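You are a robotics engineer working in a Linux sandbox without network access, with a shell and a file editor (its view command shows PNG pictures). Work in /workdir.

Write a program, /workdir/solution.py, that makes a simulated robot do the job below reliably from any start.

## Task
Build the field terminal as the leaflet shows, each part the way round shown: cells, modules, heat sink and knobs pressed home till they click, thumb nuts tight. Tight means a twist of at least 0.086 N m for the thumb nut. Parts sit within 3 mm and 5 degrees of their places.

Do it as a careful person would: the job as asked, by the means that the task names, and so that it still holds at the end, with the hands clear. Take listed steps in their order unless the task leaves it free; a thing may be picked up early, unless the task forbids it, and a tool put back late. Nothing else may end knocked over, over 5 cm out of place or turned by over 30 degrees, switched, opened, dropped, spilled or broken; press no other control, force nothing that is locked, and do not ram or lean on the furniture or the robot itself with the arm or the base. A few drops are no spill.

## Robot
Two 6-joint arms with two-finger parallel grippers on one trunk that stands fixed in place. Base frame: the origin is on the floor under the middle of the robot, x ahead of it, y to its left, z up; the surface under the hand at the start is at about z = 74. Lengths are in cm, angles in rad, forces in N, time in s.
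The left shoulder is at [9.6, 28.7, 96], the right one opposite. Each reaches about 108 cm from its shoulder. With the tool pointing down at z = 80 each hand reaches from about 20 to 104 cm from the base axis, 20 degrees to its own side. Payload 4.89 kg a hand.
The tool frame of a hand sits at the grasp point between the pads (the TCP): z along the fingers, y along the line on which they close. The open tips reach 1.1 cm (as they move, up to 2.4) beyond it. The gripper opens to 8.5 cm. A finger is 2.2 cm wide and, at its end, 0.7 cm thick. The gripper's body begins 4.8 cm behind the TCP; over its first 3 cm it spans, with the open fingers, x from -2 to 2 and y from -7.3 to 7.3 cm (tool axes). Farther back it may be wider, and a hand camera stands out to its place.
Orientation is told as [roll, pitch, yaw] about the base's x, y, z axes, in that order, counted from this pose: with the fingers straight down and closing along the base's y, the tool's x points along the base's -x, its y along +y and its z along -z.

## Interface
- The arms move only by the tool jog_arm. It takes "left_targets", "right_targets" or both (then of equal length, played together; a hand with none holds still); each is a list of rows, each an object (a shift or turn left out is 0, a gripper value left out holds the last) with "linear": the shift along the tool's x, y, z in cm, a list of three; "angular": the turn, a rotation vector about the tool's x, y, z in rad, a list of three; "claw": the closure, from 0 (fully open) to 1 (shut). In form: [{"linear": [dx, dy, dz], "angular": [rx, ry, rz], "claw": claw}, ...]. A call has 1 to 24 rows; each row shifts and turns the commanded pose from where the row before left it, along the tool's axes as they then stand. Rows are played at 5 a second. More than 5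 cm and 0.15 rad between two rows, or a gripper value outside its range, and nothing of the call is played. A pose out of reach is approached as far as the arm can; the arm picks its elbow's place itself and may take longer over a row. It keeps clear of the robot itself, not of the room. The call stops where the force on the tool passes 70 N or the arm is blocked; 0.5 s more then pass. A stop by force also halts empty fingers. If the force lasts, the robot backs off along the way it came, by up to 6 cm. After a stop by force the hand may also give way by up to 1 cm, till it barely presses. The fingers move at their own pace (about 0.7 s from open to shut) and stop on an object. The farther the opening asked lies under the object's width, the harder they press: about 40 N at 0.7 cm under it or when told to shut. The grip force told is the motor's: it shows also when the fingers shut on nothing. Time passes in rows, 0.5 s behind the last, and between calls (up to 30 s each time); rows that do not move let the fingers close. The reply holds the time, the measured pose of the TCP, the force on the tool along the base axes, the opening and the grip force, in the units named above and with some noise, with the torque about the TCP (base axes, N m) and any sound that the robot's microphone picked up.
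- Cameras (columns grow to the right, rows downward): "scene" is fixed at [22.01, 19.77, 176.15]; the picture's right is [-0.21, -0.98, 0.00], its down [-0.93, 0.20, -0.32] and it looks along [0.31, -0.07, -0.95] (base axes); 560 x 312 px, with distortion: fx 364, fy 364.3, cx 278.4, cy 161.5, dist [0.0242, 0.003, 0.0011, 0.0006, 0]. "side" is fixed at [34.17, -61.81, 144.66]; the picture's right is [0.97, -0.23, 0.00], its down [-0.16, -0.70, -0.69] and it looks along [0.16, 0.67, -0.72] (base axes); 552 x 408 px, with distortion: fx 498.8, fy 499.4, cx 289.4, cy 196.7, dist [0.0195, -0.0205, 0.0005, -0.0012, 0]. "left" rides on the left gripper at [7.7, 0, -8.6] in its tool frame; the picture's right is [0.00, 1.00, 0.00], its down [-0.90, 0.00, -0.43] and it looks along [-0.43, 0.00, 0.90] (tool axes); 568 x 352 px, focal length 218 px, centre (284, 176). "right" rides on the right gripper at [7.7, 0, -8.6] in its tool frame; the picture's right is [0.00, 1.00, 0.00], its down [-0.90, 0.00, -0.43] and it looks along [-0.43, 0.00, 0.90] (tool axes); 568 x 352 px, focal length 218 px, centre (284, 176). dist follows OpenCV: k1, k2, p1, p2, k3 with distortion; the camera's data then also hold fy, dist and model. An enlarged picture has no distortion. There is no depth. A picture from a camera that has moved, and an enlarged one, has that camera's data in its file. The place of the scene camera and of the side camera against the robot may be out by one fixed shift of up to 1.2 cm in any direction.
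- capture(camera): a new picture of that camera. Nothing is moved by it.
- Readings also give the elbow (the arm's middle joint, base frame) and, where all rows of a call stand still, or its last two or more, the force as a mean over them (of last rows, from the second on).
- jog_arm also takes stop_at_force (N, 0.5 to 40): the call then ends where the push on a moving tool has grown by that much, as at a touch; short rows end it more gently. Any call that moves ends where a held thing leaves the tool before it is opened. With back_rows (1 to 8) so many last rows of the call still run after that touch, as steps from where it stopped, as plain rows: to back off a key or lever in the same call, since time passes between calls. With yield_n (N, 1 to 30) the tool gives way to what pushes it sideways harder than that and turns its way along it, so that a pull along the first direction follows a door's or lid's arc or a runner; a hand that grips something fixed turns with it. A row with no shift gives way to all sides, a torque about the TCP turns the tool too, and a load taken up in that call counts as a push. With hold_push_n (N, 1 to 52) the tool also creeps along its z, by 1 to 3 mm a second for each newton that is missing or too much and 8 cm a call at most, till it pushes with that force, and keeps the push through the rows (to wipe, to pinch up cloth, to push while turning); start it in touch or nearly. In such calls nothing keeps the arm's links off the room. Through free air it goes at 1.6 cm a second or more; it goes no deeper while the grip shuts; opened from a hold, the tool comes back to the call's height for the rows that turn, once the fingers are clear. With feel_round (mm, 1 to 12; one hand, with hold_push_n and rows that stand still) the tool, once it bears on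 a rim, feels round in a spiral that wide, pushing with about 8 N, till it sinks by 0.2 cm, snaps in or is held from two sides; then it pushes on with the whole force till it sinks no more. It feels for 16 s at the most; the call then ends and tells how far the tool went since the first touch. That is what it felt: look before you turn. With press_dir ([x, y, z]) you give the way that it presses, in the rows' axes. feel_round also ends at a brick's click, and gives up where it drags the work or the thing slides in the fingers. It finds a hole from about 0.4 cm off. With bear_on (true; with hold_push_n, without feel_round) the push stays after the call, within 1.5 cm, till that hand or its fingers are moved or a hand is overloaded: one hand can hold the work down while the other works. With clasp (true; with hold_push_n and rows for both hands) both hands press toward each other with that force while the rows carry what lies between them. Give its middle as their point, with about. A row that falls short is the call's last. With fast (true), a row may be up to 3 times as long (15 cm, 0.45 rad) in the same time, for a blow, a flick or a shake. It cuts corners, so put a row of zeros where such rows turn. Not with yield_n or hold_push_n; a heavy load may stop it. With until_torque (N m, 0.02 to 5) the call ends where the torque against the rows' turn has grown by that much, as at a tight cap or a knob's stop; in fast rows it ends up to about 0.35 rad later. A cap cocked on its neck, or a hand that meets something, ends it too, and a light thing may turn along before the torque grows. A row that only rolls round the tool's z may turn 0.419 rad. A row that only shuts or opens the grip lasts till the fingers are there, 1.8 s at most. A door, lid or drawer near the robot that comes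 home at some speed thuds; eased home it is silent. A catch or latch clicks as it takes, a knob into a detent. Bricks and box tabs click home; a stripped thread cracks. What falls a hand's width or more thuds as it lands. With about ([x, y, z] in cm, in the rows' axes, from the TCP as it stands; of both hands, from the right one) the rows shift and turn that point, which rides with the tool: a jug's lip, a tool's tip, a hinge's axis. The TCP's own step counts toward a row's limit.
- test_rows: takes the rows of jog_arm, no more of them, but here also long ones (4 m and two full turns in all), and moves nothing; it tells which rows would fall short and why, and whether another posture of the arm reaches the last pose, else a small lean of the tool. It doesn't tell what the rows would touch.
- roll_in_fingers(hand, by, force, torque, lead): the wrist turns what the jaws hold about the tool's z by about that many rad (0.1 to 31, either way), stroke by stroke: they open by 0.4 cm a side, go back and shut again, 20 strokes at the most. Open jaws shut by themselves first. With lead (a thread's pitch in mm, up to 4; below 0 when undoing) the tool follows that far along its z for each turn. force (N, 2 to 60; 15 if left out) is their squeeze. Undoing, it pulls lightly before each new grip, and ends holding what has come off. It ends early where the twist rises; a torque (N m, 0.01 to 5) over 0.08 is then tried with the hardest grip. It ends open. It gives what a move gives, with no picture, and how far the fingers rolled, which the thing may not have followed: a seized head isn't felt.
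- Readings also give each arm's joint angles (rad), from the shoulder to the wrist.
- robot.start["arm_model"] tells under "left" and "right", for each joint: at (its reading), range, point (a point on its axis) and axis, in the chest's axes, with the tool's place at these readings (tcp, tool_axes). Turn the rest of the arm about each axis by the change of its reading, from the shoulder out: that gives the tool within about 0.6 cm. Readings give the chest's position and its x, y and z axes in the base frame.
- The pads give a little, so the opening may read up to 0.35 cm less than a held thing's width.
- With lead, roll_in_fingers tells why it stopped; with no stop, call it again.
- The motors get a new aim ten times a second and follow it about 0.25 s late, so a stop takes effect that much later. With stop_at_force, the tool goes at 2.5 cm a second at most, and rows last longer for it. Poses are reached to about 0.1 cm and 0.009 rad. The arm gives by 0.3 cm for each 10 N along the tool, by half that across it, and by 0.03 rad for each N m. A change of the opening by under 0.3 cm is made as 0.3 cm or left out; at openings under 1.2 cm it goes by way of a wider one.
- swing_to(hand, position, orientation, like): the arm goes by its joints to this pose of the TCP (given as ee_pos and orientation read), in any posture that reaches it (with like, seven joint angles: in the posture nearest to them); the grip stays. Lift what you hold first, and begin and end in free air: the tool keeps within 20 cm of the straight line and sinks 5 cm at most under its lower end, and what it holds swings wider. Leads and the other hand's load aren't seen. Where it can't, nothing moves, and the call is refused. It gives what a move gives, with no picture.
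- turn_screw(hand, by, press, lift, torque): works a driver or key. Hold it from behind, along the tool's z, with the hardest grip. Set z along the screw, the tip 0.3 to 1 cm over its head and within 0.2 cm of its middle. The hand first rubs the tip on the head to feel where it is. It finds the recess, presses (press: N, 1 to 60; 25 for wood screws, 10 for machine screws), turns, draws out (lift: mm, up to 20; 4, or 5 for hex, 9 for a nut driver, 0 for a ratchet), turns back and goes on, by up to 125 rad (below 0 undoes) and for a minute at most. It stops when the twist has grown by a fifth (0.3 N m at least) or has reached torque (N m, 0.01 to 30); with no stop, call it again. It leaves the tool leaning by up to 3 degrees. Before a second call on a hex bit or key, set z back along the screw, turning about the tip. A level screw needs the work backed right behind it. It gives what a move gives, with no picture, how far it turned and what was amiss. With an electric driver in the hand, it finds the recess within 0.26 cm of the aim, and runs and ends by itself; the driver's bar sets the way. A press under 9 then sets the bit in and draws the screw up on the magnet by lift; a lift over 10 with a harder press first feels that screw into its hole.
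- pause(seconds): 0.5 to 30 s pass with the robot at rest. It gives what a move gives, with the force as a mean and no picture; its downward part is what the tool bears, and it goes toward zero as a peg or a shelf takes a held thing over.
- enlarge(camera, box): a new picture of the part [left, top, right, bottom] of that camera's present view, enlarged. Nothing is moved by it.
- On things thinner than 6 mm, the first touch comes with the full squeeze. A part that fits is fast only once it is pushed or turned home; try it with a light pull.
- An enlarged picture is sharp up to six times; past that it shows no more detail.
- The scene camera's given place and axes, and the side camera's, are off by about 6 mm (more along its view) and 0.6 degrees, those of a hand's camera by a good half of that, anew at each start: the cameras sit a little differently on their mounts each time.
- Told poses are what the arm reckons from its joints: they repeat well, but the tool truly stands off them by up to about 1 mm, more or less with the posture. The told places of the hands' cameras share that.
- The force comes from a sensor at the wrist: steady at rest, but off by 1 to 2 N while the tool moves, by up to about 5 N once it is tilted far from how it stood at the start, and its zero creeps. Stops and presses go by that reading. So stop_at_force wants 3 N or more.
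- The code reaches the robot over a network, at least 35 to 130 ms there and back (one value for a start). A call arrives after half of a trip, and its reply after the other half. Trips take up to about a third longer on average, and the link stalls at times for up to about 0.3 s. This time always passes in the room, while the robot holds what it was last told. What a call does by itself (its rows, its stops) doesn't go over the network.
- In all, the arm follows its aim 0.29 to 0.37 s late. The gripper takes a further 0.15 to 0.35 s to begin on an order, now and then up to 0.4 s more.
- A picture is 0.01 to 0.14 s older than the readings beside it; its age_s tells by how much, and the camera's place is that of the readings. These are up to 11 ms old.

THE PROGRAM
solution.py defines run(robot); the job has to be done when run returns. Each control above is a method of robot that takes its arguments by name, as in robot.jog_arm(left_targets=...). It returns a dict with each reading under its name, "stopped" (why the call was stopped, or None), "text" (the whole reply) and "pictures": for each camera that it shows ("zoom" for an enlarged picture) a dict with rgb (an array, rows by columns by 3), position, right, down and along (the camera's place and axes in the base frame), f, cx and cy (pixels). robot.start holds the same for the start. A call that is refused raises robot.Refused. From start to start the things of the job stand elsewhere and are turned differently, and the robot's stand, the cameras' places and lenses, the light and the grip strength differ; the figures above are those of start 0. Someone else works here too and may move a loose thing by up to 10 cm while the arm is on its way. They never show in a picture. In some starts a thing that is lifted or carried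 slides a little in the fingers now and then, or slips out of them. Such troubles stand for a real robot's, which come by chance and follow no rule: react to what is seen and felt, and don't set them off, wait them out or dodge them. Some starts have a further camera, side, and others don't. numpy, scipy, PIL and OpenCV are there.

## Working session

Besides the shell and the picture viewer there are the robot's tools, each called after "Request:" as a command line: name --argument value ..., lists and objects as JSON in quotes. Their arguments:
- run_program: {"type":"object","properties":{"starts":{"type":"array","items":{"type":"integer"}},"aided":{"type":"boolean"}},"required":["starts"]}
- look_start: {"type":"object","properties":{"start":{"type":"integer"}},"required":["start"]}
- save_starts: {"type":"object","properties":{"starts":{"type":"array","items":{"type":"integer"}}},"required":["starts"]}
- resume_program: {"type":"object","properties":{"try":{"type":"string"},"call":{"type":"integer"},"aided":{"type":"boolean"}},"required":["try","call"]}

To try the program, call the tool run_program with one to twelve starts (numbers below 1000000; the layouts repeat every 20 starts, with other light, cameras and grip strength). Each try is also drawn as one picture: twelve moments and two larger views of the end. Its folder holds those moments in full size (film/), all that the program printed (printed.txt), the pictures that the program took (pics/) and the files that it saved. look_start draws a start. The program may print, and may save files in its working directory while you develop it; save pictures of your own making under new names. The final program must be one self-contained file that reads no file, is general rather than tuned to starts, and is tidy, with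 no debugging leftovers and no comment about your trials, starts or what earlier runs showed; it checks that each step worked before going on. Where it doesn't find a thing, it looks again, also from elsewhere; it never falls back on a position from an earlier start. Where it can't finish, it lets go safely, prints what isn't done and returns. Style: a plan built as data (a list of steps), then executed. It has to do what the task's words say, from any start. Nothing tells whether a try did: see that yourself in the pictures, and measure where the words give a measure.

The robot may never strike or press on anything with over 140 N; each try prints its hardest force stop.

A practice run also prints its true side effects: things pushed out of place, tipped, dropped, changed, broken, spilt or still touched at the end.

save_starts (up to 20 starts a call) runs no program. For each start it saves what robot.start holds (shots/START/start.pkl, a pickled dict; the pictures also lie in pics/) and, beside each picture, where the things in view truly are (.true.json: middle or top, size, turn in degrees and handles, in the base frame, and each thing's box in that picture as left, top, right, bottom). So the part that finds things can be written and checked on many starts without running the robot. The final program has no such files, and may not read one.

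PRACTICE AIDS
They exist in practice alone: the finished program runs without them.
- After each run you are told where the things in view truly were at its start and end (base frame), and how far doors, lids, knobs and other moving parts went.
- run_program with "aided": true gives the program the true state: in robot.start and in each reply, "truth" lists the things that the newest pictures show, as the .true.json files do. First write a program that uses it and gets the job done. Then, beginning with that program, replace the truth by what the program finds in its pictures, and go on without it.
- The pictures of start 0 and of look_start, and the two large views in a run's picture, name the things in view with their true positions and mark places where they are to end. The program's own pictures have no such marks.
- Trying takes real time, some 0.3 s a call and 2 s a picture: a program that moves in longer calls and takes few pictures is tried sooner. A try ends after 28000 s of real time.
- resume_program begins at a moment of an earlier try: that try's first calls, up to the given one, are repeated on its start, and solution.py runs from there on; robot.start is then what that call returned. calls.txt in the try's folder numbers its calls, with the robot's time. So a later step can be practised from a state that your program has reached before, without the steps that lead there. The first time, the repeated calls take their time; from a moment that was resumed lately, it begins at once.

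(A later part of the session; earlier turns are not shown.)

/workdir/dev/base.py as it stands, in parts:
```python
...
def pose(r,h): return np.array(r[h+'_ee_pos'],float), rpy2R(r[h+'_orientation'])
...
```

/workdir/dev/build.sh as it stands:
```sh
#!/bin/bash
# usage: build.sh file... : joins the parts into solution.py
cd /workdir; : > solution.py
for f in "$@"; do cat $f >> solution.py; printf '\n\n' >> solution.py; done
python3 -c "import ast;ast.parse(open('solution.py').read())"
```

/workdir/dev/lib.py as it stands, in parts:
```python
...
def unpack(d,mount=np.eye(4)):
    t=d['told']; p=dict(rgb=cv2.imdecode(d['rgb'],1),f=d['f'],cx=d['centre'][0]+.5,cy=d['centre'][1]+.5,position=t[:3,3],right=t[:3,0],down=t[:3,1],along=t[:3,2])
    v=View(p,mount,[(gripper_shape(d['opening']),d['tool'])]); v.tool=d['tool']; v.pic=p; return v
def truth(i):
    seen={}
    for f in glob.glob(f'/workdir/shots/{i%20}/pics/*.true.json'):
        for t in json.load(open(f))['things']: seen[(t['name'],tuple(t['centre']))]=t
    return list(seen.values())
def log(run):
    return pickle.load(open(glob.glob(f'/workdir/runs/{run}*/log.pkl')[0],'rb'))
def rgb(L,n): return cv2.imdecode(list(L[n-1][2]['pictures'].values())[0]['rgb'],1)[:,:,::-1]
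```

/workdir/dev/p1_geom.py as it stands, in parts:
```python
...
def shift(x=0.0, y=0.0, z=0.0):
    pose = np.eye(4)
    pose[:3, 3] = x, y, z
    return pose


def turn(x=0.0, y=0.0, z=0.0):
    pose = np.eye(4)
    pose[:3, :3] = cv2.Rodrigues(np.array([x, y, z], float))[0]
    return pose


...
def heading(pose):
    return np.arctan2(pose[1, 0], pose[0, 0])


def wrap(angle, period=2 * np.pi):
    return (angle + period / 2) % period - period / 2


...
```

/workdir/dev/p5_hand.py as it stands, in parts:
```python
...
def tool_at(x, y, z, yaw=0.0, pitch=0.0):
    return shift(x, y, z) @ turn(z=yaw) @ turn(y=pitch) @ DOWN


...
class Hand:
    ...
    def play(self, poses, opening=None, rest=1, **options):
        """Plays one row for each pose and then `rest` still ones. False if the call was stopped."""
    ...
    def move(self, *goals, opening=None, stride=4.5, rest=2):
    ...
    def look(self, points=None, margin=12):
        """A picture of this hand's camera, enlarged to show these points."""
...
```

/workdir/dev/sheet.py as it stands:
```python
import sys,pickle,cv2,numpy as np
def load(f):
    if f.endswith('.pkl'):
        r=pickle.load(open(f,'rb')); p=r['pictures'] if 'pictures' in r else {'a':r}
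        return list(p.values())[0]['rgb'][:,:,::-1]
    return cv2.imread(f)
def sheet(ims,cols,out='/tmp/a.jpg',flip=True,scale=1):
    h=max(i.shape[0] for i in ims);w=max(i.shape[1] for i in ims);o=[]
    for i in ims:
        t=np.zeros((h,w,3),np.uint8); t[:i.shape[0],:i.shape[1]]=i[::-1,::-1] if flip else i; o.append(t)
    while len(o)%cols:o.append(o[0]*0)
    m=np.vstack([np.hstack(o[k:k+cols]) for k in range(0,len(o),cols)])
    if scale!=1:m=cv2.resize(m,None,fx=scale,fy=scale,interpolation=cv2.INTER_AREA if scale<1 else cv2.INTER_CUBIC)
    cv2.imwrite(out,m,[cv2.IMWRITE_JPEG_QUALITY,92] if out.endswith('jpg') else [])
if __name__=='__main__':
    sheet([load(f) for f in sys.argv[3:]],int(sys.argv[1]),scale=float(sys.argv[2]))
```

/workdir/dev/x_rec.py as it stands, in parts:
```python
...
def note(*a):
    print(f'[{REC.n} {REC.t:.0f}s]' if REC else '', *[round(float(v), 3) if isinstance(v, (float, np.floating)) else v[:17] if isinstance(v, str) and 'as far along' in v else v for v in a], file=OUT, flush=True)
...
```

```bash
cd /workdir; grep -v "in hand\|held before\|top look\|two looks\|  case \[" runs/010_start6/notes.txt | cut -c1-330 | sed 's/  */ /g'
```

```text
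[15 36s] calibrated left [-0.227 -0.33 0.183 0.001 -0.003 0.012 56.489 1.637 -1.474] 0.884
[30 76s] calibrated right [ 0.225 -0.131 0.211 -0.001 -0.002 0.002 56.594 1.656 -1.468] 0.847
[31 79s] ===== radio module
[37 91s] shut 2.4 27.1 [ 0. -0.1 0.1]
[45 106s] low None [-0.7 -0.1 0.1] err [-0.039 -0.015 0.844]
[48 108s] hop err [0.066 0.054 0.483] [0.003 0.005 0. ]
[49 110s] hop err [-0.084 0.024 0.483] [0.003 0.005 0. ]
[50 113s] touch stopped in row 9 [ 0. -0.3 2. ] err [-0.044 0.034 0.123]
[52 115s] push 8 None [-1.3 -1.5 7.4] err [-0.014 0.054 0.093]
[53 117s] push 16 None [-3.7 -3.1 15.9] err [0.016 0.054 0.033]
[54 119s] HEARD heard: snap
[54 119s] push 24 None [-6.2 -4.7 25.1] err [-0.024 0.014 -0.047]
[55 121s] open 2.89 [ 0.1 -0.1 0.7] err [-0.024 0.014 -0.047]
[58 125s] case after [-0.005 -0.011 0.041 -0.001 0.002 0.001] 0.853
[59 125s] seated [-0.003 0.049 0.088 0.012 0.002 0.009] 0.966
[59 125s] ===== processor module
[66 140s] shut 3.21 28.2 [-0.3 0. 0.5]
[73 153s] low None [0. 0. 0.] err [-0.02 -0.077 0.84 ]
[76 155s] hop err [-0.002 0.042 0.515] [-0.007 -0.008 -0.001]
[77 157s] hop err [ 0.018 -0.038 0.575] [-0.007 -0.008 -0.001]
[78 159s] touch stopped in row 6 [-0.3 0. 0.4] err [ 0.028 -0.018 0.265]
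[80 161s] push 8 None [-2.7 -1.7 6.8] err [0.058 0.012 0.125]
[81 163s] push 16 None [-2.3 0. 14.6] err [0.048 0.022 0.105]
[82 165s] HEARD heard: snap
[82 165s] push 24 None [-7.4 -4.8 24. ] err [0.018 0.022 0.015]
[83 167s] open 3.67 [-0.7 0.1 0.3] err [0.018 0.012 0.015]
[86 171s] case after [ 0.05 0.01 0.018 0.001 -0.001 -0.001] 0.885
[87 171s] seated [-0.017 0.008 0.009 0.02 0.012 -0.004] 0.846
[87 171s] ===== cell
[93 183s] shut 1.84 29.3 [0.6 0.1 0.5]
[100 196s] low None [0.2 0. 0.7] err [-0.118 -0.021 1.795]
[103 198s] hop err [0.091 0.041 1.506] [0.003 0.002 0.004]
[104 200s] hop err [-0.049 0.001 1.476] [0.003 0.002 0.004]
[105 203s] touch stopped in row 13 [0.3 0.6 0. ] err [-0.029 -0.079 0.536]
[107 205s] push 8 None [ 1.3 -0.8 7.2] err [-0.049 -0.079 0.486]
[108 207s] HEARD heard: snap
[108 207s] push 16 None [ 1.6 -1.1 14.4] err [-0.099 -0.079 -0.064]
[109 209s] open 2.27 [1.9 0.4 0.2] err [-0.059 -0.089 -0.064]
[112 213s] case after [ 0.077 -0.245 0.002 0.001 0. 0.012] 0.821
[113 213s] seated [-0.322 -0.04 -0.555 0. 0.023 -0.002] 0.655
[113 213s] ===== cell
[120 229s] shut 1.84 28.6 [ 0.1 -0.2 0.6]
[127 240s] low None [-0.2 0.3 -0.3] err [ 0.123 -0.026 1.824]
[130 242s] hop err [-0.019 -0.045 1.464] [-0.003 -0.008 -0. ]
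[131 244s] hop err [-0.019 0.045 1.464] [-0.003 -0.008 -0. ]
[132 247s] touch stopped in row 13 [-0.3 -0.1 -0.2] err [-0.019 0.055 0.504]
[134 249s] push 8 None [ 0. -1.4 8.2] err [-0.039 0.055 0.384]
[135 251s] HEARD heard: snap
[135 251s] push 16 None [ 3.2 -0.7 13.9] err [-0.089 0.035 -0.136]
[136 253s] open 2.32 [-0.3 0. 0.6] err [-0.089 0.025 -0.136]
[139 257s] case after [-0.045 -0.012 0.001 0. -0.001 -0.003] 0.877
[140 257s] seated [-0.223 0.043 0.345 -0. 0.018 -0.009] 0.896
[140 257s] ===== speaker
[146 270s] shut 2.57 27.4 [-0.5 0.1 0.3]
[153 281s] low None [-0.6 0.1 0.4] err [-0.06 0.006 0.909]
[156 283s] hop err [0.021 0.033 0.598] [0.003 0.005 0.001]
[157 285s] hop err [0.001 0.023 0.618] [0.003 0.005 0.001]
[158 288s] touch stopped in row 11 [1. 0.1 1.3] err [0.031 0.013 0.018]
[160 290s] push 8 None [ 1.2 -0.7 9. ] err [ 0.021 0.023 -0.002]
[161 292s] push 16 None [-0.2 -1.9 15.7] err [ 0.031 0.033 -0.002]
[162 294s] push 24 None [-2.6 -3.2 24.8] err [ 0.051 0.073 -0.002]
[163 296s] push 32 None [-2.5 -4.9 32.7] err [ 0.071 0.083 -0.022]
[164 298s] open 3.08 [ 0. -0.4 0.6] err [ 0.061 0.073 -0.002]
[167 302s] case after [ 0.004 0.057 -0.005 -0.001 -0.001 0. ] 0.885
[168 302s] seated [ 0.001 -0.009 0.011 0.001 -0. 0. ] 0.911
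[168 302s] ===== heat sink
[174 313s] shut 2.65 27.5 [-0.1 -0.1 0.4]
[181 325s] low None [-0.6 -0.1 0.2] err [-0.1 -0.081 0.791]
[184 327s] hop err [-0.002 0.108 0.416] [-0.003 0.009 -0.001]
[185 329s] hop err [-0.022 -0.032 0.486] [-0.003 0.009 -0.001]
[186 332s] touch stopped in row 9 [-0.1 0. 0.9] err [ 0.008 -0.022 0.146]
[188 334s] push 8 None [ 0.6 -0.5 6.6] err [-0.002 -0.012 0.126]
[189 336s] HEARD heard: snap
[189 336s] push 16 None [-3.2 -2. 12.9] err [0.018 0.008 0.026]
[190 338s] open 3.08 [-0.2 -0.1 0.1] err [-0.002 0.008 0.026]
[193 342s] case after [0.024 0.012 0.017 0. 0.001 0. ] 0.81
[194 342s] seated [-0.024 -0.005 0.023 -0.001 -0.006 -0.007] 0.917
[194 342s] ===== display
[200 354s] shut 5.4 29.5 [ 0.2 -0.3 -0.1]
[207 366s] low None [ 0. 0.1 -0.5] err [ 0.007 -0.118 1.079]
[210 368s] hop err [-0.019 0.077 0.624] [0.005 0.004 0.001]
[211 370s] hop err [-0.019 -0.023 0.644] [0.005 0.004 0.001]
[212 373s] touch None [-0.1 -0.6 2.6] err [ 0.041 -0.033 -0.026]
[214 375s] push 6 None [-0.7 0.1 4.8] err [ 0.061 -0.013 -0.066]
[215 377s] push 14 None [-2.1 -1.4 13.1] err [ 0.071 -0.013 -0.086]
[216 379s] push 24 None [-2.3 -5.8 24.1] err [ 0.071 -0.013 -0.086]
[217 382s] open 5.89 [0.1 0.2 0.3] err [ 0.061 -0.013 -0.086]
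[220 386s] case after [ 0.035 0.01 0.038 0.001 -0.002 -0.001] 0.834
[221 386s] seated [ 0.043 0.027 -0.273 -0.005 -0.014 -0.001] 1.0
[221 386s] ===== keyboard
[227 397s] shut 5.4 27.9 [-0.4 0.3 0.6]
[235 413s] low None [-0.4 -0.1 -0.3] err [-0.073 0.028 1.012]
[238 415s] hop err [-0.059 0.04 0.648] [0.003 0.007 0.002]
[239 417s] hop err [ 0.071 -0.05 0.658] [ 0.003 0.007 -0. ]
[240 419s] touch stopped in row 10 [-0.2 -0.1 0.4] err [ 0.051 0. -0.022]
[242 422s] push 6 None [-2.9 -1.7 7.2] err [ 0.051 0. -0.032]
[243 423s] push 14 None [-4.3 -2.7 13.7] err [ 0.051 0.01 -0.032]
[244 425s] push 24 None [-6.4 -4.2 23.6] err [ 0.061 0.02 -0.042]
[245 428s] open 5.89 [-0.1 0.1 0.2] err [ 0.051 0.02 -0.032]
[248 431s] case after [-0.032 0.006 0.038 0. -0. -0.001] 0.753
[249 431s] seated [ 0.013 0.04 -0.033 0.003 0.008 0.001] 0.948
[249 431s] ===== face plate
[258 454s] shut 3.73 31.8 [-0.1 -0.2 0.2]
[265 464s] low None [ 0.2 -0.7 -1.2] err [-0.005 0.049 2.09 ]
[268 466s] hop err [-0.022 0.025 1.746] [ 0.007 -0.004 -0. ]
[269 468s] hop err [ 0.038 -0.095 1.786] [ 0.007 -0.004 -0. ]
[270 470s] touch stopped in row 5 [ 0.1 -0.1 -1.2] err [ 0.008 -0.075 1.616]
[272 472s] push 6 None [-0.3 -0.4 -0.9] err [-0.032 -0.025 1.106]
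[273 474s] push 14 None [-4.4 1.8 13.3] err [-0.002 0.005 0.076]
[274 476s] push 24 None [-7.5 3.8 24.3] err [-0.002 -0.005 0.076]
[275 478s] open 4.16 [-0.3 -0.5 -0.1] err [-0.012 -0.005 0.086]
[278 482s] case after [-0.009 0.029 0.037 0.009 0. -0.001] 0.928
[279 482s] seated [-0.03 0.034 0.057 -0.005 -0.003 -0.004] 0.84
[279 482s] ===== knob
[285 493s] shut 1.76 30.6 [ 0.3 -0.8 -0.1]
[292 503s] low None [-0.1 -0.5 0.1] err [-0.021 -0.006 1.436]
[295 505s] hop err [ 0.015 -0.014 1.055] [-0.004 0.005 0.002]
[296 509s] touch stopped in row 14 [ 0.4 -0.5 0.9] err [ 0.015 -0.014 0.215]
[298 511s] push 8 None [-1.5 1.1 9.1] err [ 0.045 -0.024 0.205]
[299 513s] HEARD heard: snap
[299 513s] push 16 None [-3.8 2.9 15.2] err [0.025 0.026 0.095]
[300 515s] open 2.27 [-0.1 -0.6 0.3] err [0.025 0.036 0.095]
[303 519s] case after [ 0.029 -0.004 0.001 0.003 -0.001 0.002] 0.837
[304 519s] seated [-0.055 0.009 -0.047 0.011 0.011 -0. ] 0.989
[304 519s] ===== knob
[310 530s] shut 1.81 30.7 [ 0. -0.5 0.4]
[317 540s] low None [ 0.2 -0.2 0.1] err [ 0.006 -0.059 1.416]
[320 542s] hop err [-0.023 0.043 1.017] [ 0.008 -0.002 -0.006]
[321 544s] hop err [-0.033 0.033 1.047] [ 0.008 -0.002 -0.006]
[322 547s] touch stopped in row 14 [ 0.4 -0.6 1.1] err [-0.013 0.033 0.107]
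[324 549s] push 8 None [-1.3 0.5 7.5] err [-0.013 0.023 0.087]
[325 551s] HEARD heard: snap
[325 551s] push 16 None [-4.1 2.8 15.8] err [-0.033 0.083 -0.003]
[326 554s] open 2.27 [-0.2 -0.4 0.5] err [-0.033 0.083 -0.003]
[329 557s] case after [ 0.002 0.032 -0.003 0.003 -0. -0. ] 0.871
[330 557s] seated [-0.089 -0.057 -0.102 -0.009 0.023 -0. ] 0.976
[330 557s] ===== thumb nut
[336 569s] shut 1.57 27.8 [ 0.4 -0.2 0.2]
[343 580s] low None [ 0.2 -0.8 0.1] err [0.098 0.038 0.741]
[346 582s] hop err [-0.066 0.006 0.405] [ 0.001 -0.005 0.007]
[347 584s] hop err [0.044 0.026 0.385] [ 0.001 -0.005 0.007]
[348 586s] touch stopped in row 8 [-0.1 -0.8 0. ] err [ 0.034 -0.014 0.105]
[350 649s] roll None [ 0.4 -0.6 -0.4] [0.12 0.05 0. ] 2.4 err [ 0.034 0.096 -0.095] ['fingers rolled: 16.581', 'strokes: 8'] time_s: 649.3
[352 710s] roll None [-0.1 -0.9 0.1] [0.14 0. 0.01] 2.27 err [ 0.044 0.176 -0.215] ['fingers rolled: 15.708', 'strokes: 6'] time_s: 710.0
[354 758s] roll the twist at the wrist rose to the torque asked for [ 0.4 -0.2 0.2] [0.01 0.07 0.02] 2.4 err [ 0.084 0.246 -0.325] ['strokes: 5', 'stopped: the twist at the wrist rose to the torque asked for'] time_s: 757.6
[356 759s] open 2.13 [ 0.3 -0.1 0.4] err [ 0.084 0.246 -0.325]
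[359 763s] case after [-0.112 -0.018 0.014 -0.014 -0.001 0.012] 0.826
[360 763s] seated [-0.054 -0.02 -0.36 0.007 -0.007 -0. ] 0.973
[360 763s] ===== thumb nut
[366 776s] shut 1.59 28.1 [ 0.4 -0.2 0.4]
[373 786s] low None [-0.2 -0.2 0.1] err [-0.022 0.006 0.695]
[376 788s] hop err [-0.026 -0.101 0.338] [0.001 0.003 0.005]
[377 790s] hop err [0.014 0.009 0.408] [0.001 0.003 0.005]
[378 793s] touch None [-0.8 0.1 2.3] err [ 0.004 0.019 -0.152]
[380 857s] roll None [ 0.4 -0.2 0. ] [0.03 0.07 0. ] 2.48 err [ 0.054 -0.071 -0.322] ['fingers rolled: 18.85', 'strokes: 7'] time_s: 856.7
[382 918s] roll None [ 0.2 -0.3 -0.3] [0.04 0.04 0.03] 2.4 err [ 0.074 -0.011 -0.582] ['fingers rolled: 15.708', 'strokes: 6'] time_s: 917.8
[384 951s] roll the twist at the wrist rose to the torque asked for [ 0.2 -0.5 -0.4] [0.07 0.04 0.01] 2.4 err [ 0.034 0.019 -0.602] ['strokes: 4', 'stopped: the twist at the wrist rose to the torque asked for'] time_s: 951.4
[386 953s] open 2.08 [ 0.1 -0.8 -0.5] err [ 0.034 0.019 -0.602]
[389 957s] case after [ 0.001 0.056 -0.033 0.006 -0.002 0.004] 0.805
[390 957s] seated [-0.073 -0.091 -0.396 -0.009 0.003 -0. ] 1.0
[390 957s] ===== thumb nut
[396 969s] shut 1.49 25.9 [-0.2 -0.5 0.1]
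[403 980s] low None [ 0.1 -0.5 0.2] err [0.043 0.036 0.818]
[406 982s] hop err [-0.025 0.018 0.417] [0.004 0.004 0.004]
[407 984s] hop err [-0.015 -0.052 0.387] [0.004 0.004 0.004]
[408 986s] touch None [-0.2 0.4 3.3] err [ 0.005 -0.052 -0.103]
[410 1051s] roll None [ 0.3 -0.5 -0.5] [0.06 0.05 0.02] 2.4 err [ 0.035 0.048 -0.393] ['fingers rolled: 19.548', 'strokes: 7'] time_s: 1051.2
[412 1112s] roll None [ 0.6 -0.6 -0.2] [0.07 0.08 0.05] 2.4 err [ 0.025 0.098 -0.633] ['fingers rolled: 15.708', 'strokes: 6'] time_s: 1112.4
[414 1138s] roll the twist at the wrist rose to the torque asked for [ 0.3 -0.5 -0.1] [0.08 0.04 0.01] 2.4 err [ 0.005 0.128 -0.653] ['strokes: 3', 'stopped: the twist at the wrist rose to the torque asked for'] time_s: 1137.6
[416 1139s] open 2.08 [ 0.2 -0.5 -0.1] err [ 0.005 0.128 -0.653]
[419 1143s] case after [-0.081 -0.1 0.1 -0.008 0.004 0. ] 0.759
[420 1143s] seated [-0.12 -0.043 -0.359 0.013 0.016 -0. ] 0.977
[420 1143s] ===== thumb nut
[426 1156s] shut 1.59 28.0 [0.5 0. 0.2]
[433 1166s] low None [ 0.2 -0.4 -0.5] err [ 0.056 -0.022 0.854]
[436 1168s] hop err [-0.028 -0.026 0.49 ] [-0.002 0.004 -0.001]
[437 1170s] hop err [-0.028 -0.026 0.48 ] [-0.002 0.004 -0.001]
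[438 1172s] touch stopped in row 5 [ 0.1 -0.3 0.4] err [-0.038 -0.056 0.35 ]
[440 1191s] roll the grip shut on nothing [ 0.3 -0.1 -0.3] [0.03 0.04 0.02] 0.0 err [-0.018 0.054 0.74 ] ['strokes: 2', 'stopped: the grip shut on nothing'] time_s: 1191.2
[442 1194s] open 2.08 [ 0.3 -0.1 -0.3] err [-0.018 0.054 0.74 ]
[445 1197s] case after [ 0.006 -0.066 -0.036 -0.005 0.002 -0.006] 0.782
[446 1197s] seated [ 0.075 -0.065 -0.023 0. 0.001 0. ] 0.211
```

```bash
cd /workdir; python3 - <<'E'
import sys; sys.path.insert(0,'/workdir/dev')
from lib import *
s,L=log('010_start6')
sheet([rgb(L,n) for n in (249,267,278,304,349,355,379,360,439,441,445,420)],3,scale=.8)
for n in (350,354): print([l for l in L[n-1][2]['text'].split('\n') if not l.startswith('right')])
E
```

```text
['time_s: 649.3', 'left_ee_pos: [64.7, -2.83, 81.56]', 'left_orientation: [0.007, 0.026, -3.127]', 'left_ft_force: [0.4, -0.6, -0.4]', 'left_mean force: [0.39, -0.55, -0.18]', 'left_moment: [0.12, 0.05, 0.0]', 'left_grip_width: 2.4', 'left_gripper_force: 0.1', 'left_joint angles: [0.471, 0.756, 0.0, 1.391, 2.173, 1.576, -2.656]', 'left_elbow: [31.68, 28.09, 126.9]', 'chest position: [0.03, 0.02, 96.01]', 'chest axes: [[1.0, 0.0, 0.0], [0.0, 1.0, 0.0], [0.0, 0.0, 1.0]]', 'fingers rolled: 16.581', 'strokes: 8']
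['time_s: 757.6', 'left_ee_pos: [64.75, -2.68, 81.33]', 'left_orientation: [0.038, -0.01, -1.82]', 'left_ft_force: [0.4, -0.2, 0.2]', 'left_mean force: [0.38, -0.18, 0.16]', 'left_moment: [0.01, 0.07, 0.02]', 'left_grip_width: 2.4', 'left_gripper_force: 0.0', 'left_joint angles: [0.468, 0.754, 0.0, 1.408, 2.201, 1.569, -1.353]', 'left_elbow: [31.69, 28.3, 127.0]', 'chest position: [0.03, 0.02, 96.01]', 'chest axes: [[1.0, 0.0, 0.0], [0.0, 1.0, 0.0], [0.0, 0.0, 1.0]]', 'fingers rolled: 8.709', 'strokes: 5', 'stopped: the twist at the wrist rose to the torque asked for']
```

View /tmp/a.jpg

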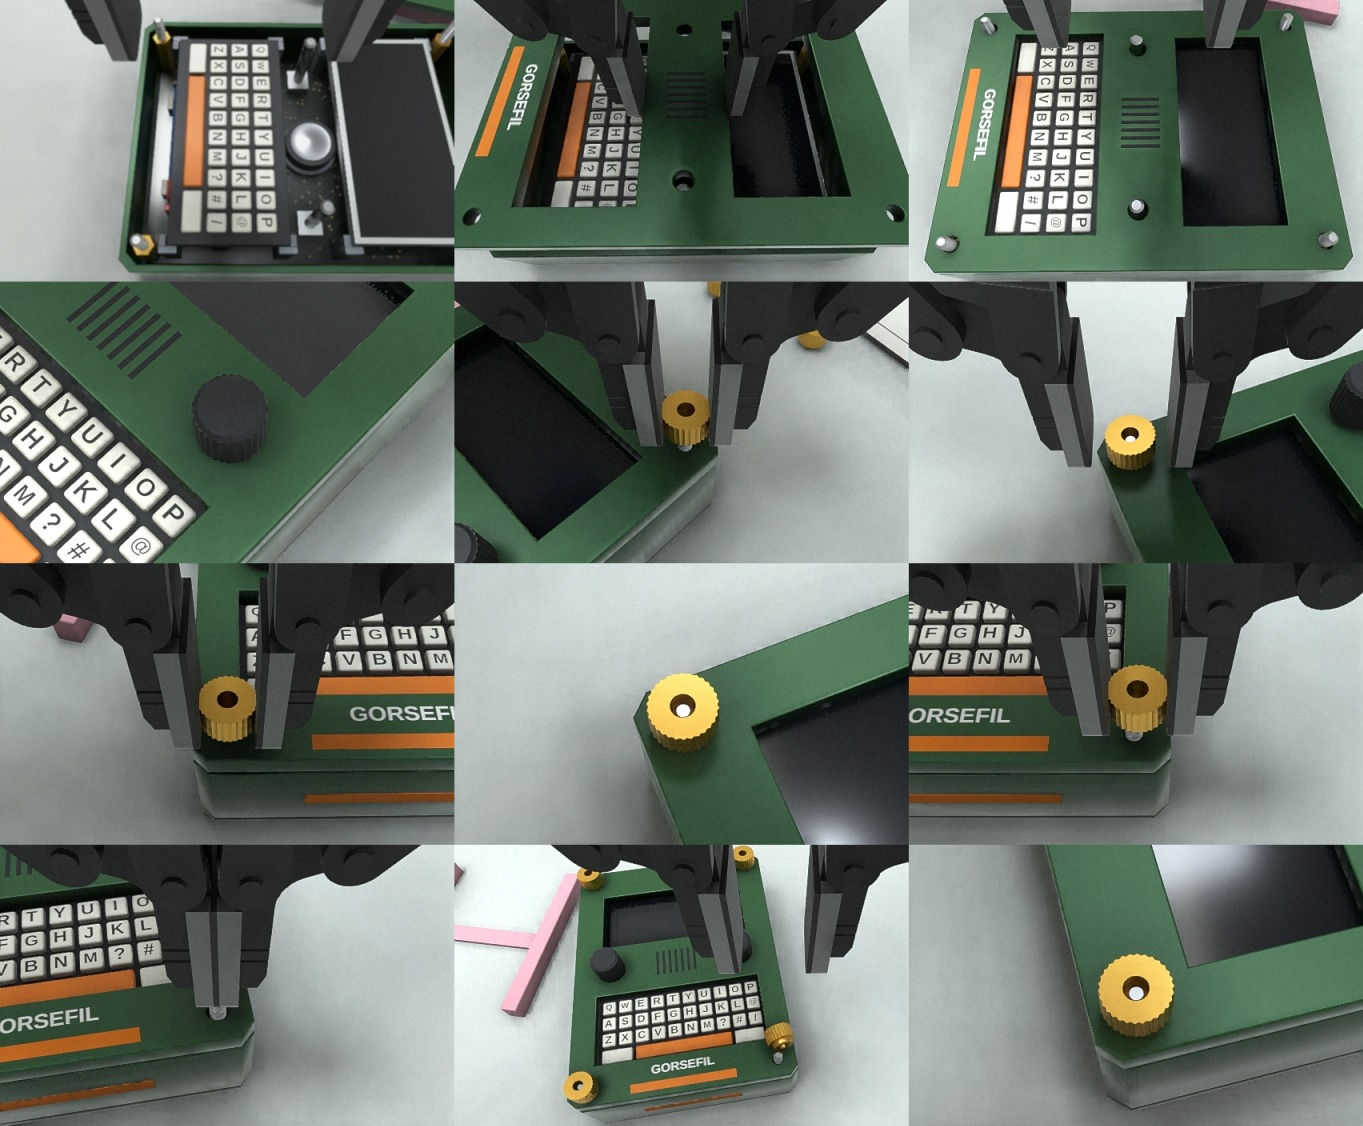

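```bash
cd /workdir; python3 - <<'E'
import sys; sys.path.insert(0,'/workdir/dev')
from lib import *
ims=[]
for i in range(4,16):
    D=pickle.load(open(f'runs/008_start{i}/data.pkl','rb'))
    ims.append(unpack(D['s78_-28']).rgb[:,:,::-1])
sheet(ims,3,scale=.85)
E
```

```text
(no output)
```

View /tmp/a.jpg

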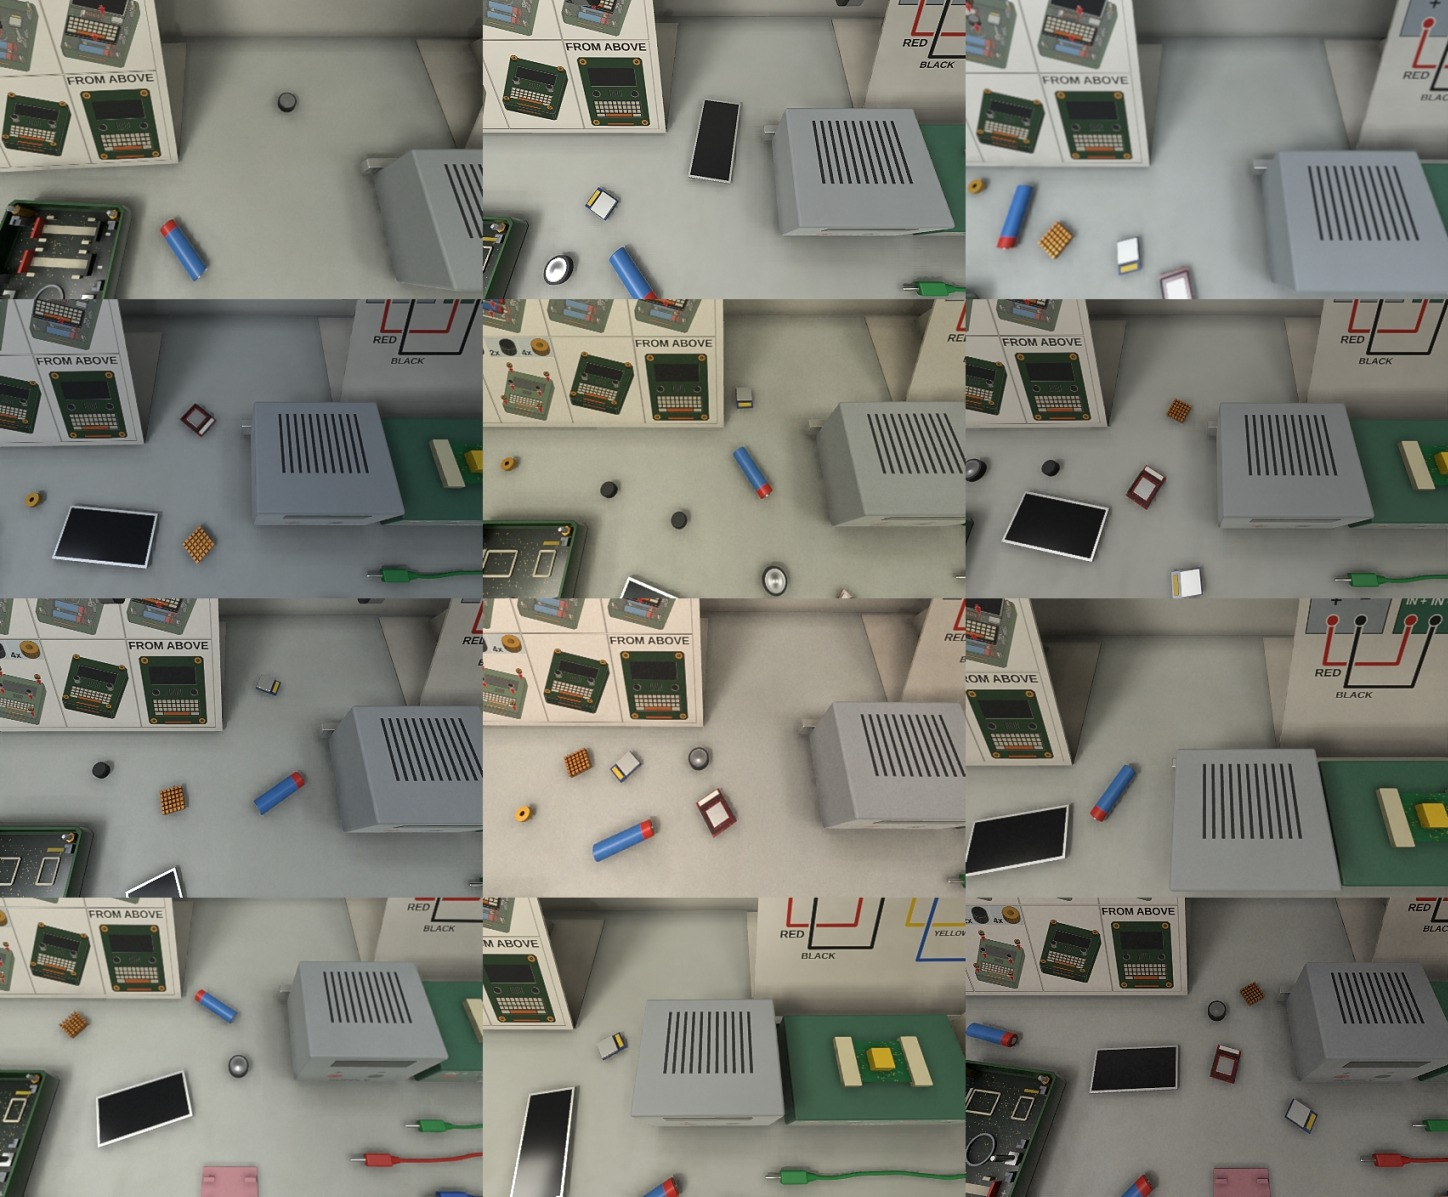

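```bash
cd /workdir; cat > dev/x_land.py <<'E'
def run(robot):
    L,R=Hand(robot,'left'),Hand(robot,'right')
    L.move(tool_at(40,52,106)); h=R
    P=tool_at(60,3,88,1.5); h.move(P); h.aim=P
    def show(name,errs): note(name,' '.join('%d,%d,%d'%tuple(np.round(100*e)) for e in errs))
    def seq(name,path,d,n=10,rest=2):
        errs=[]
        for k in range(n):
            a=shift(*(np.array(d)*k))@P
            h.play([shift(*p)@a for p in path]+[a],rest=rest); errs.append((h.pose-P)[:3,3])
        show(name,errs)
        h.play([shift(1,1,1)@P,P],rest=2)
    hop=[(0,0,.6),(0,0,.3)]
    seq('same',hop,(0,0,0),6)
    seq('hop x',hop,(.02,0,0)); seq('hop y',hop,(0,.02,0))
    seq('plain x',[],(.02,0,0)); seq('plain y',[],(0,.02,0))
    side=[(.5,.5,.6),(.5,.5,.6),(.25,.25,.3)]
    seq('side x',side,(.02,0,0)); seq('side y',side,(0,.02,0))
    side=[(.4,.4,.6),(.4,.4,.6),(0,0,.6),(0,0,.6),(0,0,.3)]
    seq('sidetop x',side,(.02,0,0)); seq('sidetop y',side,(0,.02,0))
    errs=[]
    h.play([shift(1,1,1)@P,P],rest=0)
    for k in range(8): errs.append((h.pose-P)[:3,3]); h.play([],rest=1)
    show('settle',errs); errs=[]
    for k in range(12): h.play([shift(z=-.15)@h.aim],rest=1); errs.append((h.pose-P)[:3,3])
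    show('down',errs)
E
dev/build.sh dev/p[1-5]_*.py dev/x_land.py dev/x_rec.py
```

```text
(no output)
```

Request:
run_program --starts '[6]'

```text
start 6: the program ran to its end; ended at 199 s after 118 calls; force stops 0; side effects: none; picture: runs/011_start6/film.png
truly, at the start (base frame, cm): terminal case middle [56.5, 1.7, 76.6], turned -84.0 degrees; round speaker middle [47.0, -36.2, 74.6], turned -1.0 degrees; keyboard unit middle [35.5, -14.0, 74.5], turned 81.0 degrees; display unit middle [58.3, -15.5, 74.4], turned 26.0 degrees; face plate middle [62.4, 18.7, 75.5], turned -100.0 degrees; battery cell middle [73.0, -5.5, 74.9], turned 179.0 degrees; battery cell middle [48.8, -17.0, 74.9], turned -100.0 degrees; processor module middle [65.8, -24.8, 74.5], turned 16.0 degrees; heat sink middle [70.7, -10.8, 74.6], turned -35.0 degrees; radio module middle [69.3, -19.2, 74.5], turned 102.0 degrees; thumb nut middle [78.0, 30.6, 74.5], turned 107.0 degrees; thumb nut middle [75.0, 6.9, 74.5], turned -170.0 degrees; thumb nut middle [55.6, 34.1, 74.5], turned -59.0 degrees; thumb nut middle [76.3, 0.5, 74.5], turned -171.0 degrees; encoder knob middle [49.0, 14.1, 74.7], turned 24.0 degrees; encoder knob middle [42.1, 26.9, 74.7], turned -127.0 degrees
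truly, at the end (base frame, cm): terminal case middle [56.5, 1.7, 76.6], turned -84.0 degrees; round speaker middle [47.0, -36.2, 74.6], turned -1.0 degrees; keyboard unit middle [35.5, -14.0, 74.5], turned 81.0 degrees; display unit middle [58.3, -15.5, 74.4], turned 26.0 degrees; face plate middle [62.4, 18.7, 75.5], turned -100.0 degrees; battery cell middle [73.0, -5.5, 74.9], turned 179.0 degrees; battery cell middle [48.8, -17.0, 74.9], turned -100.0 degrees; processor module middle [65.8, -24.8, 74.5], turned 16.0 degrees; heat sink middle [70.7, -10.8, 74.6], turned -35.0 degrees; radio module middle [69.3, -19.2, 74.5], turned 102.0 degrees; thumb nut middle [78.0, 30.6, 74.5], turned 107.0 degrees; thumb nut middle [75.0, 6.9, 74.5], turned -170.0 degrees; thumb nut middle [55.6, 34.1, 74.5], turned -59.0 degrees; thumb nut middle [76.3, 0.5, 74.5], turned -171.0 degrees; encoder knob middle [49.0, 14.1, 74.7], turned 24.0 degrees; encoder knob middle [42.1, 26.9, 74.7], turned -127.0 degrees
```

```bash
cd /workdir; cat runs/011*/notes.txt;  grep "two looks\|top look" runs/010_start6/notes.txt | cut -c1-100 | sed 's/  */ /g' | paste - - | awk '{print $5,$6,$7,$8,"|",$16,$17,$18,$19,$20}'
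```

```text
[8 17s] same 4,2,5 4,2,5 4,3,5 4,3,7 4,4,2 6,5,6
[19 36s] hop x 3,1,3 4,2,7 5,3,6 6,4,5 7,5,4 11,4,5 13,4,3 14,4,4 22,0,7 21,0,2
[30 55s] hop y 3,4,4 5,5,3 5,6,1 6,6,4 7,7,-1 7,8,4 6,8,4 2,18,4 2,19,-1 3,19,4
[41 70s] plain x 0,-1,6 1,-1,6 10,2,5 9,2,6 9,2,6 9,2,6 9,2,6 19,3,5 19,4,5 19,3,5
[52 84s] plain y 5,-5,0 5,-5,0 5,-5,1 1,7,0 1,7,1 1,7,1 1,7,1 2,7,1 1,17,1 2,17,1
[63 105s] side x 3,4,7 9,-5,6 10,-3,7 11,-2,5 11,-1,5 15,1,4 21,-6,7 19,-6,6 26,-4,4 25,-2,7
[74 126s] side y 7,0,5 8,-2,8 7,-2,7 6,0,6 6,1,6 7,2,7 3,1,3 9,3,8 9,3,10 7,4,7
[85 151s] sidetop x 5,-10,6 9,-12,3 13,-10,1 11,-14,2 16,-12,1 17,-16,8 17,-15,3 21,-13,5 22,-12,3 23,-12,5
[96 176s] sidetop y 4,-12,2 5,-13,4 7,-12,4 7,-10,4 7,-7,7 9,-5,6 3,-1,3 8,3,1 6,4,0 5,6,7
[106 186s] settle 9,-17,3 9,-16,3 9,-16,3 9,-16,3 9,-16,3 9,-16,3 9,-16,3 9,-16,3
[118 199s] down 7,-18,-14 8,-15,-25 8,-15,-46 7,-17,-58 6,-15,-74 7,-16,-83 4,-16,-105 6,-15,-118 6,-17,-136 5,-16,-147 5,-15,-163 5,-17,-176
[-0.06 0.029 0. -0. | looks [-0.005 0.004 -0.026 -0.
[ 0.074 -0.105 -0.001 | two looks [-0.001 0. 0.006
[-0.102 0.052 -0.002 -0. | [-0.019 0.009 -0.071 -0. 0.
[-0.009 0.117 -0.001 0. | [ 0.018 0.003 -0.149 -0.
[ 0.049 0.08 -0. | two looks [-0.004 0.005 -0.032
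[ 0.068 -0.006 -0.002 | looks [ 0.005 -0.009 -0.047
[ 0.076 -0.02 -0.004 | looks [ 0.015 -0.018 -0.103
[ 0.041 -0.056 -0.001 | looks [-0. 0.008 0.015 0.
[ 0.039 -0.011 0.023 | looks [-0.018 0.022 -0.038 0.
[-0.006 -0.039 -0.001 0. | looks [ 0.011 0.037 -0.054
[-0.018 0.003 -0.001 -0. | looks [-0.013 0.051 -0.065 0.
[-0.046 -0.109 -0. -0. | looks [ 0.023 0.009 0.052
[-0.033 -0.068 0. -0. | looks [ 0.014 -0.003 0.022
[ 0.033 -0.09 -0. | two looks [ 0.02 0.011
[-0.041 -0.061 -0. 0. | looks [ 0.013 -0.002 -0.01
```

```bash
cd /workdir; cat > dev/x_torque.py <<'E'
def run(robot):
    robot.start.setdefault('arm_model',{s:{'point':[[6,y,0]]} for s,y in (('left',42),('right',-42))})
    h=Hand(robot,'left'); note(h.pose[:3,3],h.opening,h.moment)
    if h.opening>2:
        for T in (0.06,0.09,0.12,0.15,0.2,0.25,0.3,0.4,0.5):
            h.play([],rest=3); m0=h.moment.copy()
            h.play([],opening=0,rest=5); y0=heading(h.pose); m1=h.moment.copy()
            h.play([h.aim@turn(z=.04*k) for k in range(1,21)],rest=0,until_torque=T); m2=h.moment.copy(); st=h.stopped; y1=heading(h.pose)
            h.play([],rest=3)
            note(T,'turned',wrap(y0-y1),wrap(y0-heading(h.pose)),m0[2],m1[2],m2[2],h.moment[2],h.force,h.squeeze,(st or '')[:60],h.heard)
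            h.play([],opening=2.4,rest=4)
        note(h.text); h.look()
    else:
        h=Hand(robot,'right') if h.pose[2,3]>90 else h
        z=h.pose[:3,3].copy()
        h.play([],rest=3,hold_push_n=8,feel_round=3); note(h.pose[:3,3]-z,h.force,h.stopped,[l for l in h.text.split('\n') if not l.startswith(('left','right','chest'))]); h.look()
E
dev/build.sh dev/p[1-5]_*.py dev/x_torque.py dev/x_rec.py; sed -n '354p;355p;438p;439p' runs/010_start6/calls.txt | cut -c1-150;  python3 - <<'E'
import sys; sys.path.insert(0,'/workdir/dev')
from lib import *
s,L=log('010_start6'); print(L[437][1].keys())
d=[]
for i in range(20):
    for t in truth(i): d.append((round(min(np.hypot(t['centre'][0]-6,abs(t['centre'][1])-42),99),1),i,t['name'],t['centre'][:2]))
d.sort(); print(d[:5],d[-5:])
E
```

```text
354 757.6 s roll_in_fingers
355 757.7 s enlarge
438 1171.7 s jog_arm
439 1171.8 s enlarge
dict_keys(['left_targets', 'stop_at_force'])
[(np.float64(33.8), 4, 'processor module', [39.2, -35.4]), (np.float64(36.1), 3, 'thumb nut', [39.6, 28.9]), (np.float64(36.4), 9, 'thumb nut', [36.9, 22.7]), (np.float64(36.6), 11, 'display unit', [35.6, -20.5]), (np.float64(37.3), 12, 'thumb nut', [42.6, 34.7])] [(np.float64(86.2), 13, 'heat sink', [83.9, -5.1]), (np.float64(86.6), 15, 'thumb nut', [89.5, 19.2]), (np.float64(87.2), 15, 'battery cell', [82.7, 0.6]), (np.float64(87.7), 1, 'processor module', [92.7, -28.9]), (np.float64(88.0), 17, 'thumb nut', [92.5, 26.0])]
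```

Request:
resume_program --try "010_start6" --call 354

```text
start 6: the program ran to its end; ended at 843 s after 46 calls; force stops 0; side effects: none; picture: runs/012_start6/film.png
truly, at the start (base frame, cm): terminal case middle [56.5, 1.7, 76.6], turned -84.0 degrees; round speaker middle [47.0, -36.2, 74.6], turned -1.0 degrees; keyboard unit middle [35.5, -14.0, 74.5], turned 81.0 degrees; display unit middle [58.3, -15.5, 74.4], turned 26.0 degrees; face plate middle [62.4, 18.7, 75.5], turned -100.0 degrees; battery cell middle [73.0, -5.5, 74.9], turned 179.0 degrees; battery cell middle [48.8, -17.0, 74.9], turned -100.0 degrees; processor module middle [65.8, -24.8, 74.5], turned 16.0 degrees; heat sink middle [70.7, -10.8, 74.6], turned -35.0 degrees; radio module middle [69.3, -19.2, 74.5], turned 102.0 degrees; thumb nut middle [78.0, 30.6, 74.5], turned 107.0 degrees; thumb nut middle [75.0, 6.9, 74.5], turned -170.0 degrees; thumb nut middle [55.6, 34.1, 74.5], turned -59.0 degrees; thumb nut middle [76.3, 0.5, 74.5], turned -171.0 degrees; encoder knob middle [49.0, 14.1, 74.7], turned 24.0 degrees; encoder knob middle [42.1, 26.9, 74.7], turned -127.0 degrees
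truly, at the end (base frame, cm): terminal case middle [56.1, 0.8, 76.6], turned -89.0 degrees; round speaker middle [56.3, 0.8, 75.2], turned -7.0 degrees; keyboard unit middle [52.0, 0.7, 77.2], turned -89.0 degrees; display unit middle [60.2, 0.9, 77.1], turned -89.0 degrees; face plate middle [56.1, 0.8, 77.9], turned -89.0 degrees; battery cell middle [49.9, 0.7, 75.6], turned -89.0 degrees; battery cell middle [53.0, 0.8, 75.6], turned -89.0 degrees; processor module middle [60.8, 3.2, 75.1], turned -89.0 degrees; heat sink middle [60.8, 2.9, 76.0], turned -89.0 degrees; radio module middle [60.9, -1.9, 75.1], turned -88.0 degrees; thumb nut middle [63.9, -4.4, 78.8], turned -164.0 degrees; thumb nut middle [75.0, 6.9, 74.5], turned -170.0 degrees; thumb nut middle [55.6, 34.1, 74.5], turned -59.0 degrees; thumb nut middle [76.3, 0.5, 74.5], turned -171.0 degrees; encoder knob middle [56.2, -3.3, 79.0], turned 19.0 degrees; encoder knob middle [56.0, 4.9, 79.0], turned -132.0 degrees
```

Request:
resume_program --try "010_start6" --call 438

```text
start 6: the program ran to its end; ended at 1184 s after 2 calls; force stops 0; side effects: term nut3 is still touched; picture: runs/013_start6/film.png
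truly, at the start (base frame, cm): terminal case middle [56.5, 1.7, 76.6], turned -84.0 degrees; round speaker middle [47.0, -36.2, 74.6], turned -1.0 degrees; keyboard unit middle [35.5, -14.0, 74.5], turned 81.0 degrees; display unit middle [58.3, -15.5, 74.4], turned 26.0 degrees; face plate middle [62.4, 18.7, 75.5], turned -100.0 degrees; battery cell middle [73.0, -5.5, 74.9], turned 179.0 degrees; battery cell middle [48.8, -17.0, 74.9], turned -100.0 degrees; processor module middle [65.8, -24.8, 74.5], turned 16.0 degrees; heat sink middle [70.7, -10.8, 74.6], turned -35.0 degrees; radio module middle [69.3, -19.2, 74.5], turned 102.0 degrees; thumb nut middle [78.0, 30.6, 74.5], turned 107.0 degrees; thumb nut middle [75.0, 6.9, 74.5], turned -170.0 degrees; thumb nut middle [55.6, 34.1, 74.5], turned -59.0 degrees; thumb nut middle [76.3, 0.5, 74.5], turned -171.0 degrees; encoder knob middle [49.0, 14.1, 74.7], turned 24.0 degrees; encoder knob middle [42.1, 26.9, 74.7], turned -127.0 degrees
truly, at the end (base frame, cm): terminal case middle [56.5, 1.9, 76.6], turned -86.0 degrees; keyboard unit middle [52.4, 1.5, 77.2], turned -86.0 degrees; display unit middle [60.6, 2.2, 77.1], turned -86.0 degrees; face plate middle [56.5, 1.9, 77.9], turned -86.0 degrees; thumb nut middle [64.6, -3.0, 78.8], turned -130.0 degrees; thumb nut middle [48.3, 6.7, 78.8], turned 175.0 degrees; thumb nut middle [63.8, 7.9, 78.8], turned -78.0 degrees; thumb nut middle [49.2, -4.2, 79.2], turned -170.0 degrees; encoder knob middle [56.8, -2.2, 79.0], turned 22.0 degrees; encoder knob middle [56.2, 5.9, 79.0], turned -129.0 degrees; cell cradle middle [53.5, -27.0, 74.4], turned -90.0 degrees; panel rest middle [62.5, 18.7, 74.6], turned -100.0 degrees; yellow plug middle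 [48.8, -50.0, 74.6], turned 90.0 degrees; black plug middle [52.1, -43.0, 74.6], turned 90.0 degrees; blue plug middle [55.4, -50.0, 74.6], turned 90.0 degrees; red plug middle [58.7, -43.0, 74.6], turned 90.0 degrees
```

```bash
cd /workdir; cat runs/012*/notes.txt runs/013*/notes.txt | grep -v "^right\|^chest\|^left"
```

```text
[0 0s] [64.74 -2.68 81.3 ] 2.4 [0.01 0.07 0.02]
[4 764s] 0.06 turned 0.012 0.008 0.01 0.03 -0.08 -0.01 [ 0.5 -0.3  0.1] 31.7 stopped in row 2 (left hand): the torque grew by the amount  
[9 771s] 0.09 turned 0.012 0.011 0.01 0.02 -0.05 -0.01 [ 0.5 -0.4  0.1] 31.9 stopped in row 2 (left hand): the torque grew by the amount  
[14 780s] 0.12 turned 0.089 0.086 0.02 0.01 -0.06 0.0 [ 0.2 -0.3  0.1] 31.4 stopped in row 3 (left hand): the torque grew by the amount  
[19 788s] 0.15 turned 0.057 0.055 0.01 0.02 -0.14 0.04 [ 0.5 -0.3  0.3] 31.8 stopped in row 3 (left hand): the torque grew by the amount  
[24 796s] 0.2 turned 0.098 0.091 -0.01 0.0 -0.04 -0.01 [ 0.9 -0.5 -0.2] 32.0 stopped in row 3 (left hand): the torque grew by the amount  
[29 806s] 0.25 turned 0.195 0.192 0.01 0.01 -0.06 0.0 [-0.1 -0.7  0.1] 31.7 stopped in row 7 (left hand): the torque grew by the amount  
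[34 818s] 0.3 turned 0.798 0.799 0.02 0.04 0.0 -0.05 [ 2.9 -0.5  0.5] 32.2  
[39 829s] 0.4 turned 0.462 0.464 0.03 0.0 0.11 0.06 [2.1 1.  0.4] 32.1  
[44 841s] 0.5 turned 0.044 0.044 0.01 0.03 -0.03 0.0 [2.5 1.  0.3] 31.3  
[45 843s] time_s: 842.6
[0 0s] [49.59 -4.86 81.75] 1.59 [0.03 0.02 0.04]
[1 1183s] [-0.39  0.69 -0.37] [ 3.7 -0.7 -0.9] stopped in row 3 (left hand): it sank and bears again, or is held from two sides; the commanded pose is now the measured one ['time_s: 1183.4', 'the left tool went since the first touch: [-0.39, 0.69, -0.39]', 'stopped in row 3 (left hand): it sank and bears again, or is held from two sides; the commanded pose is now the measured one']
```

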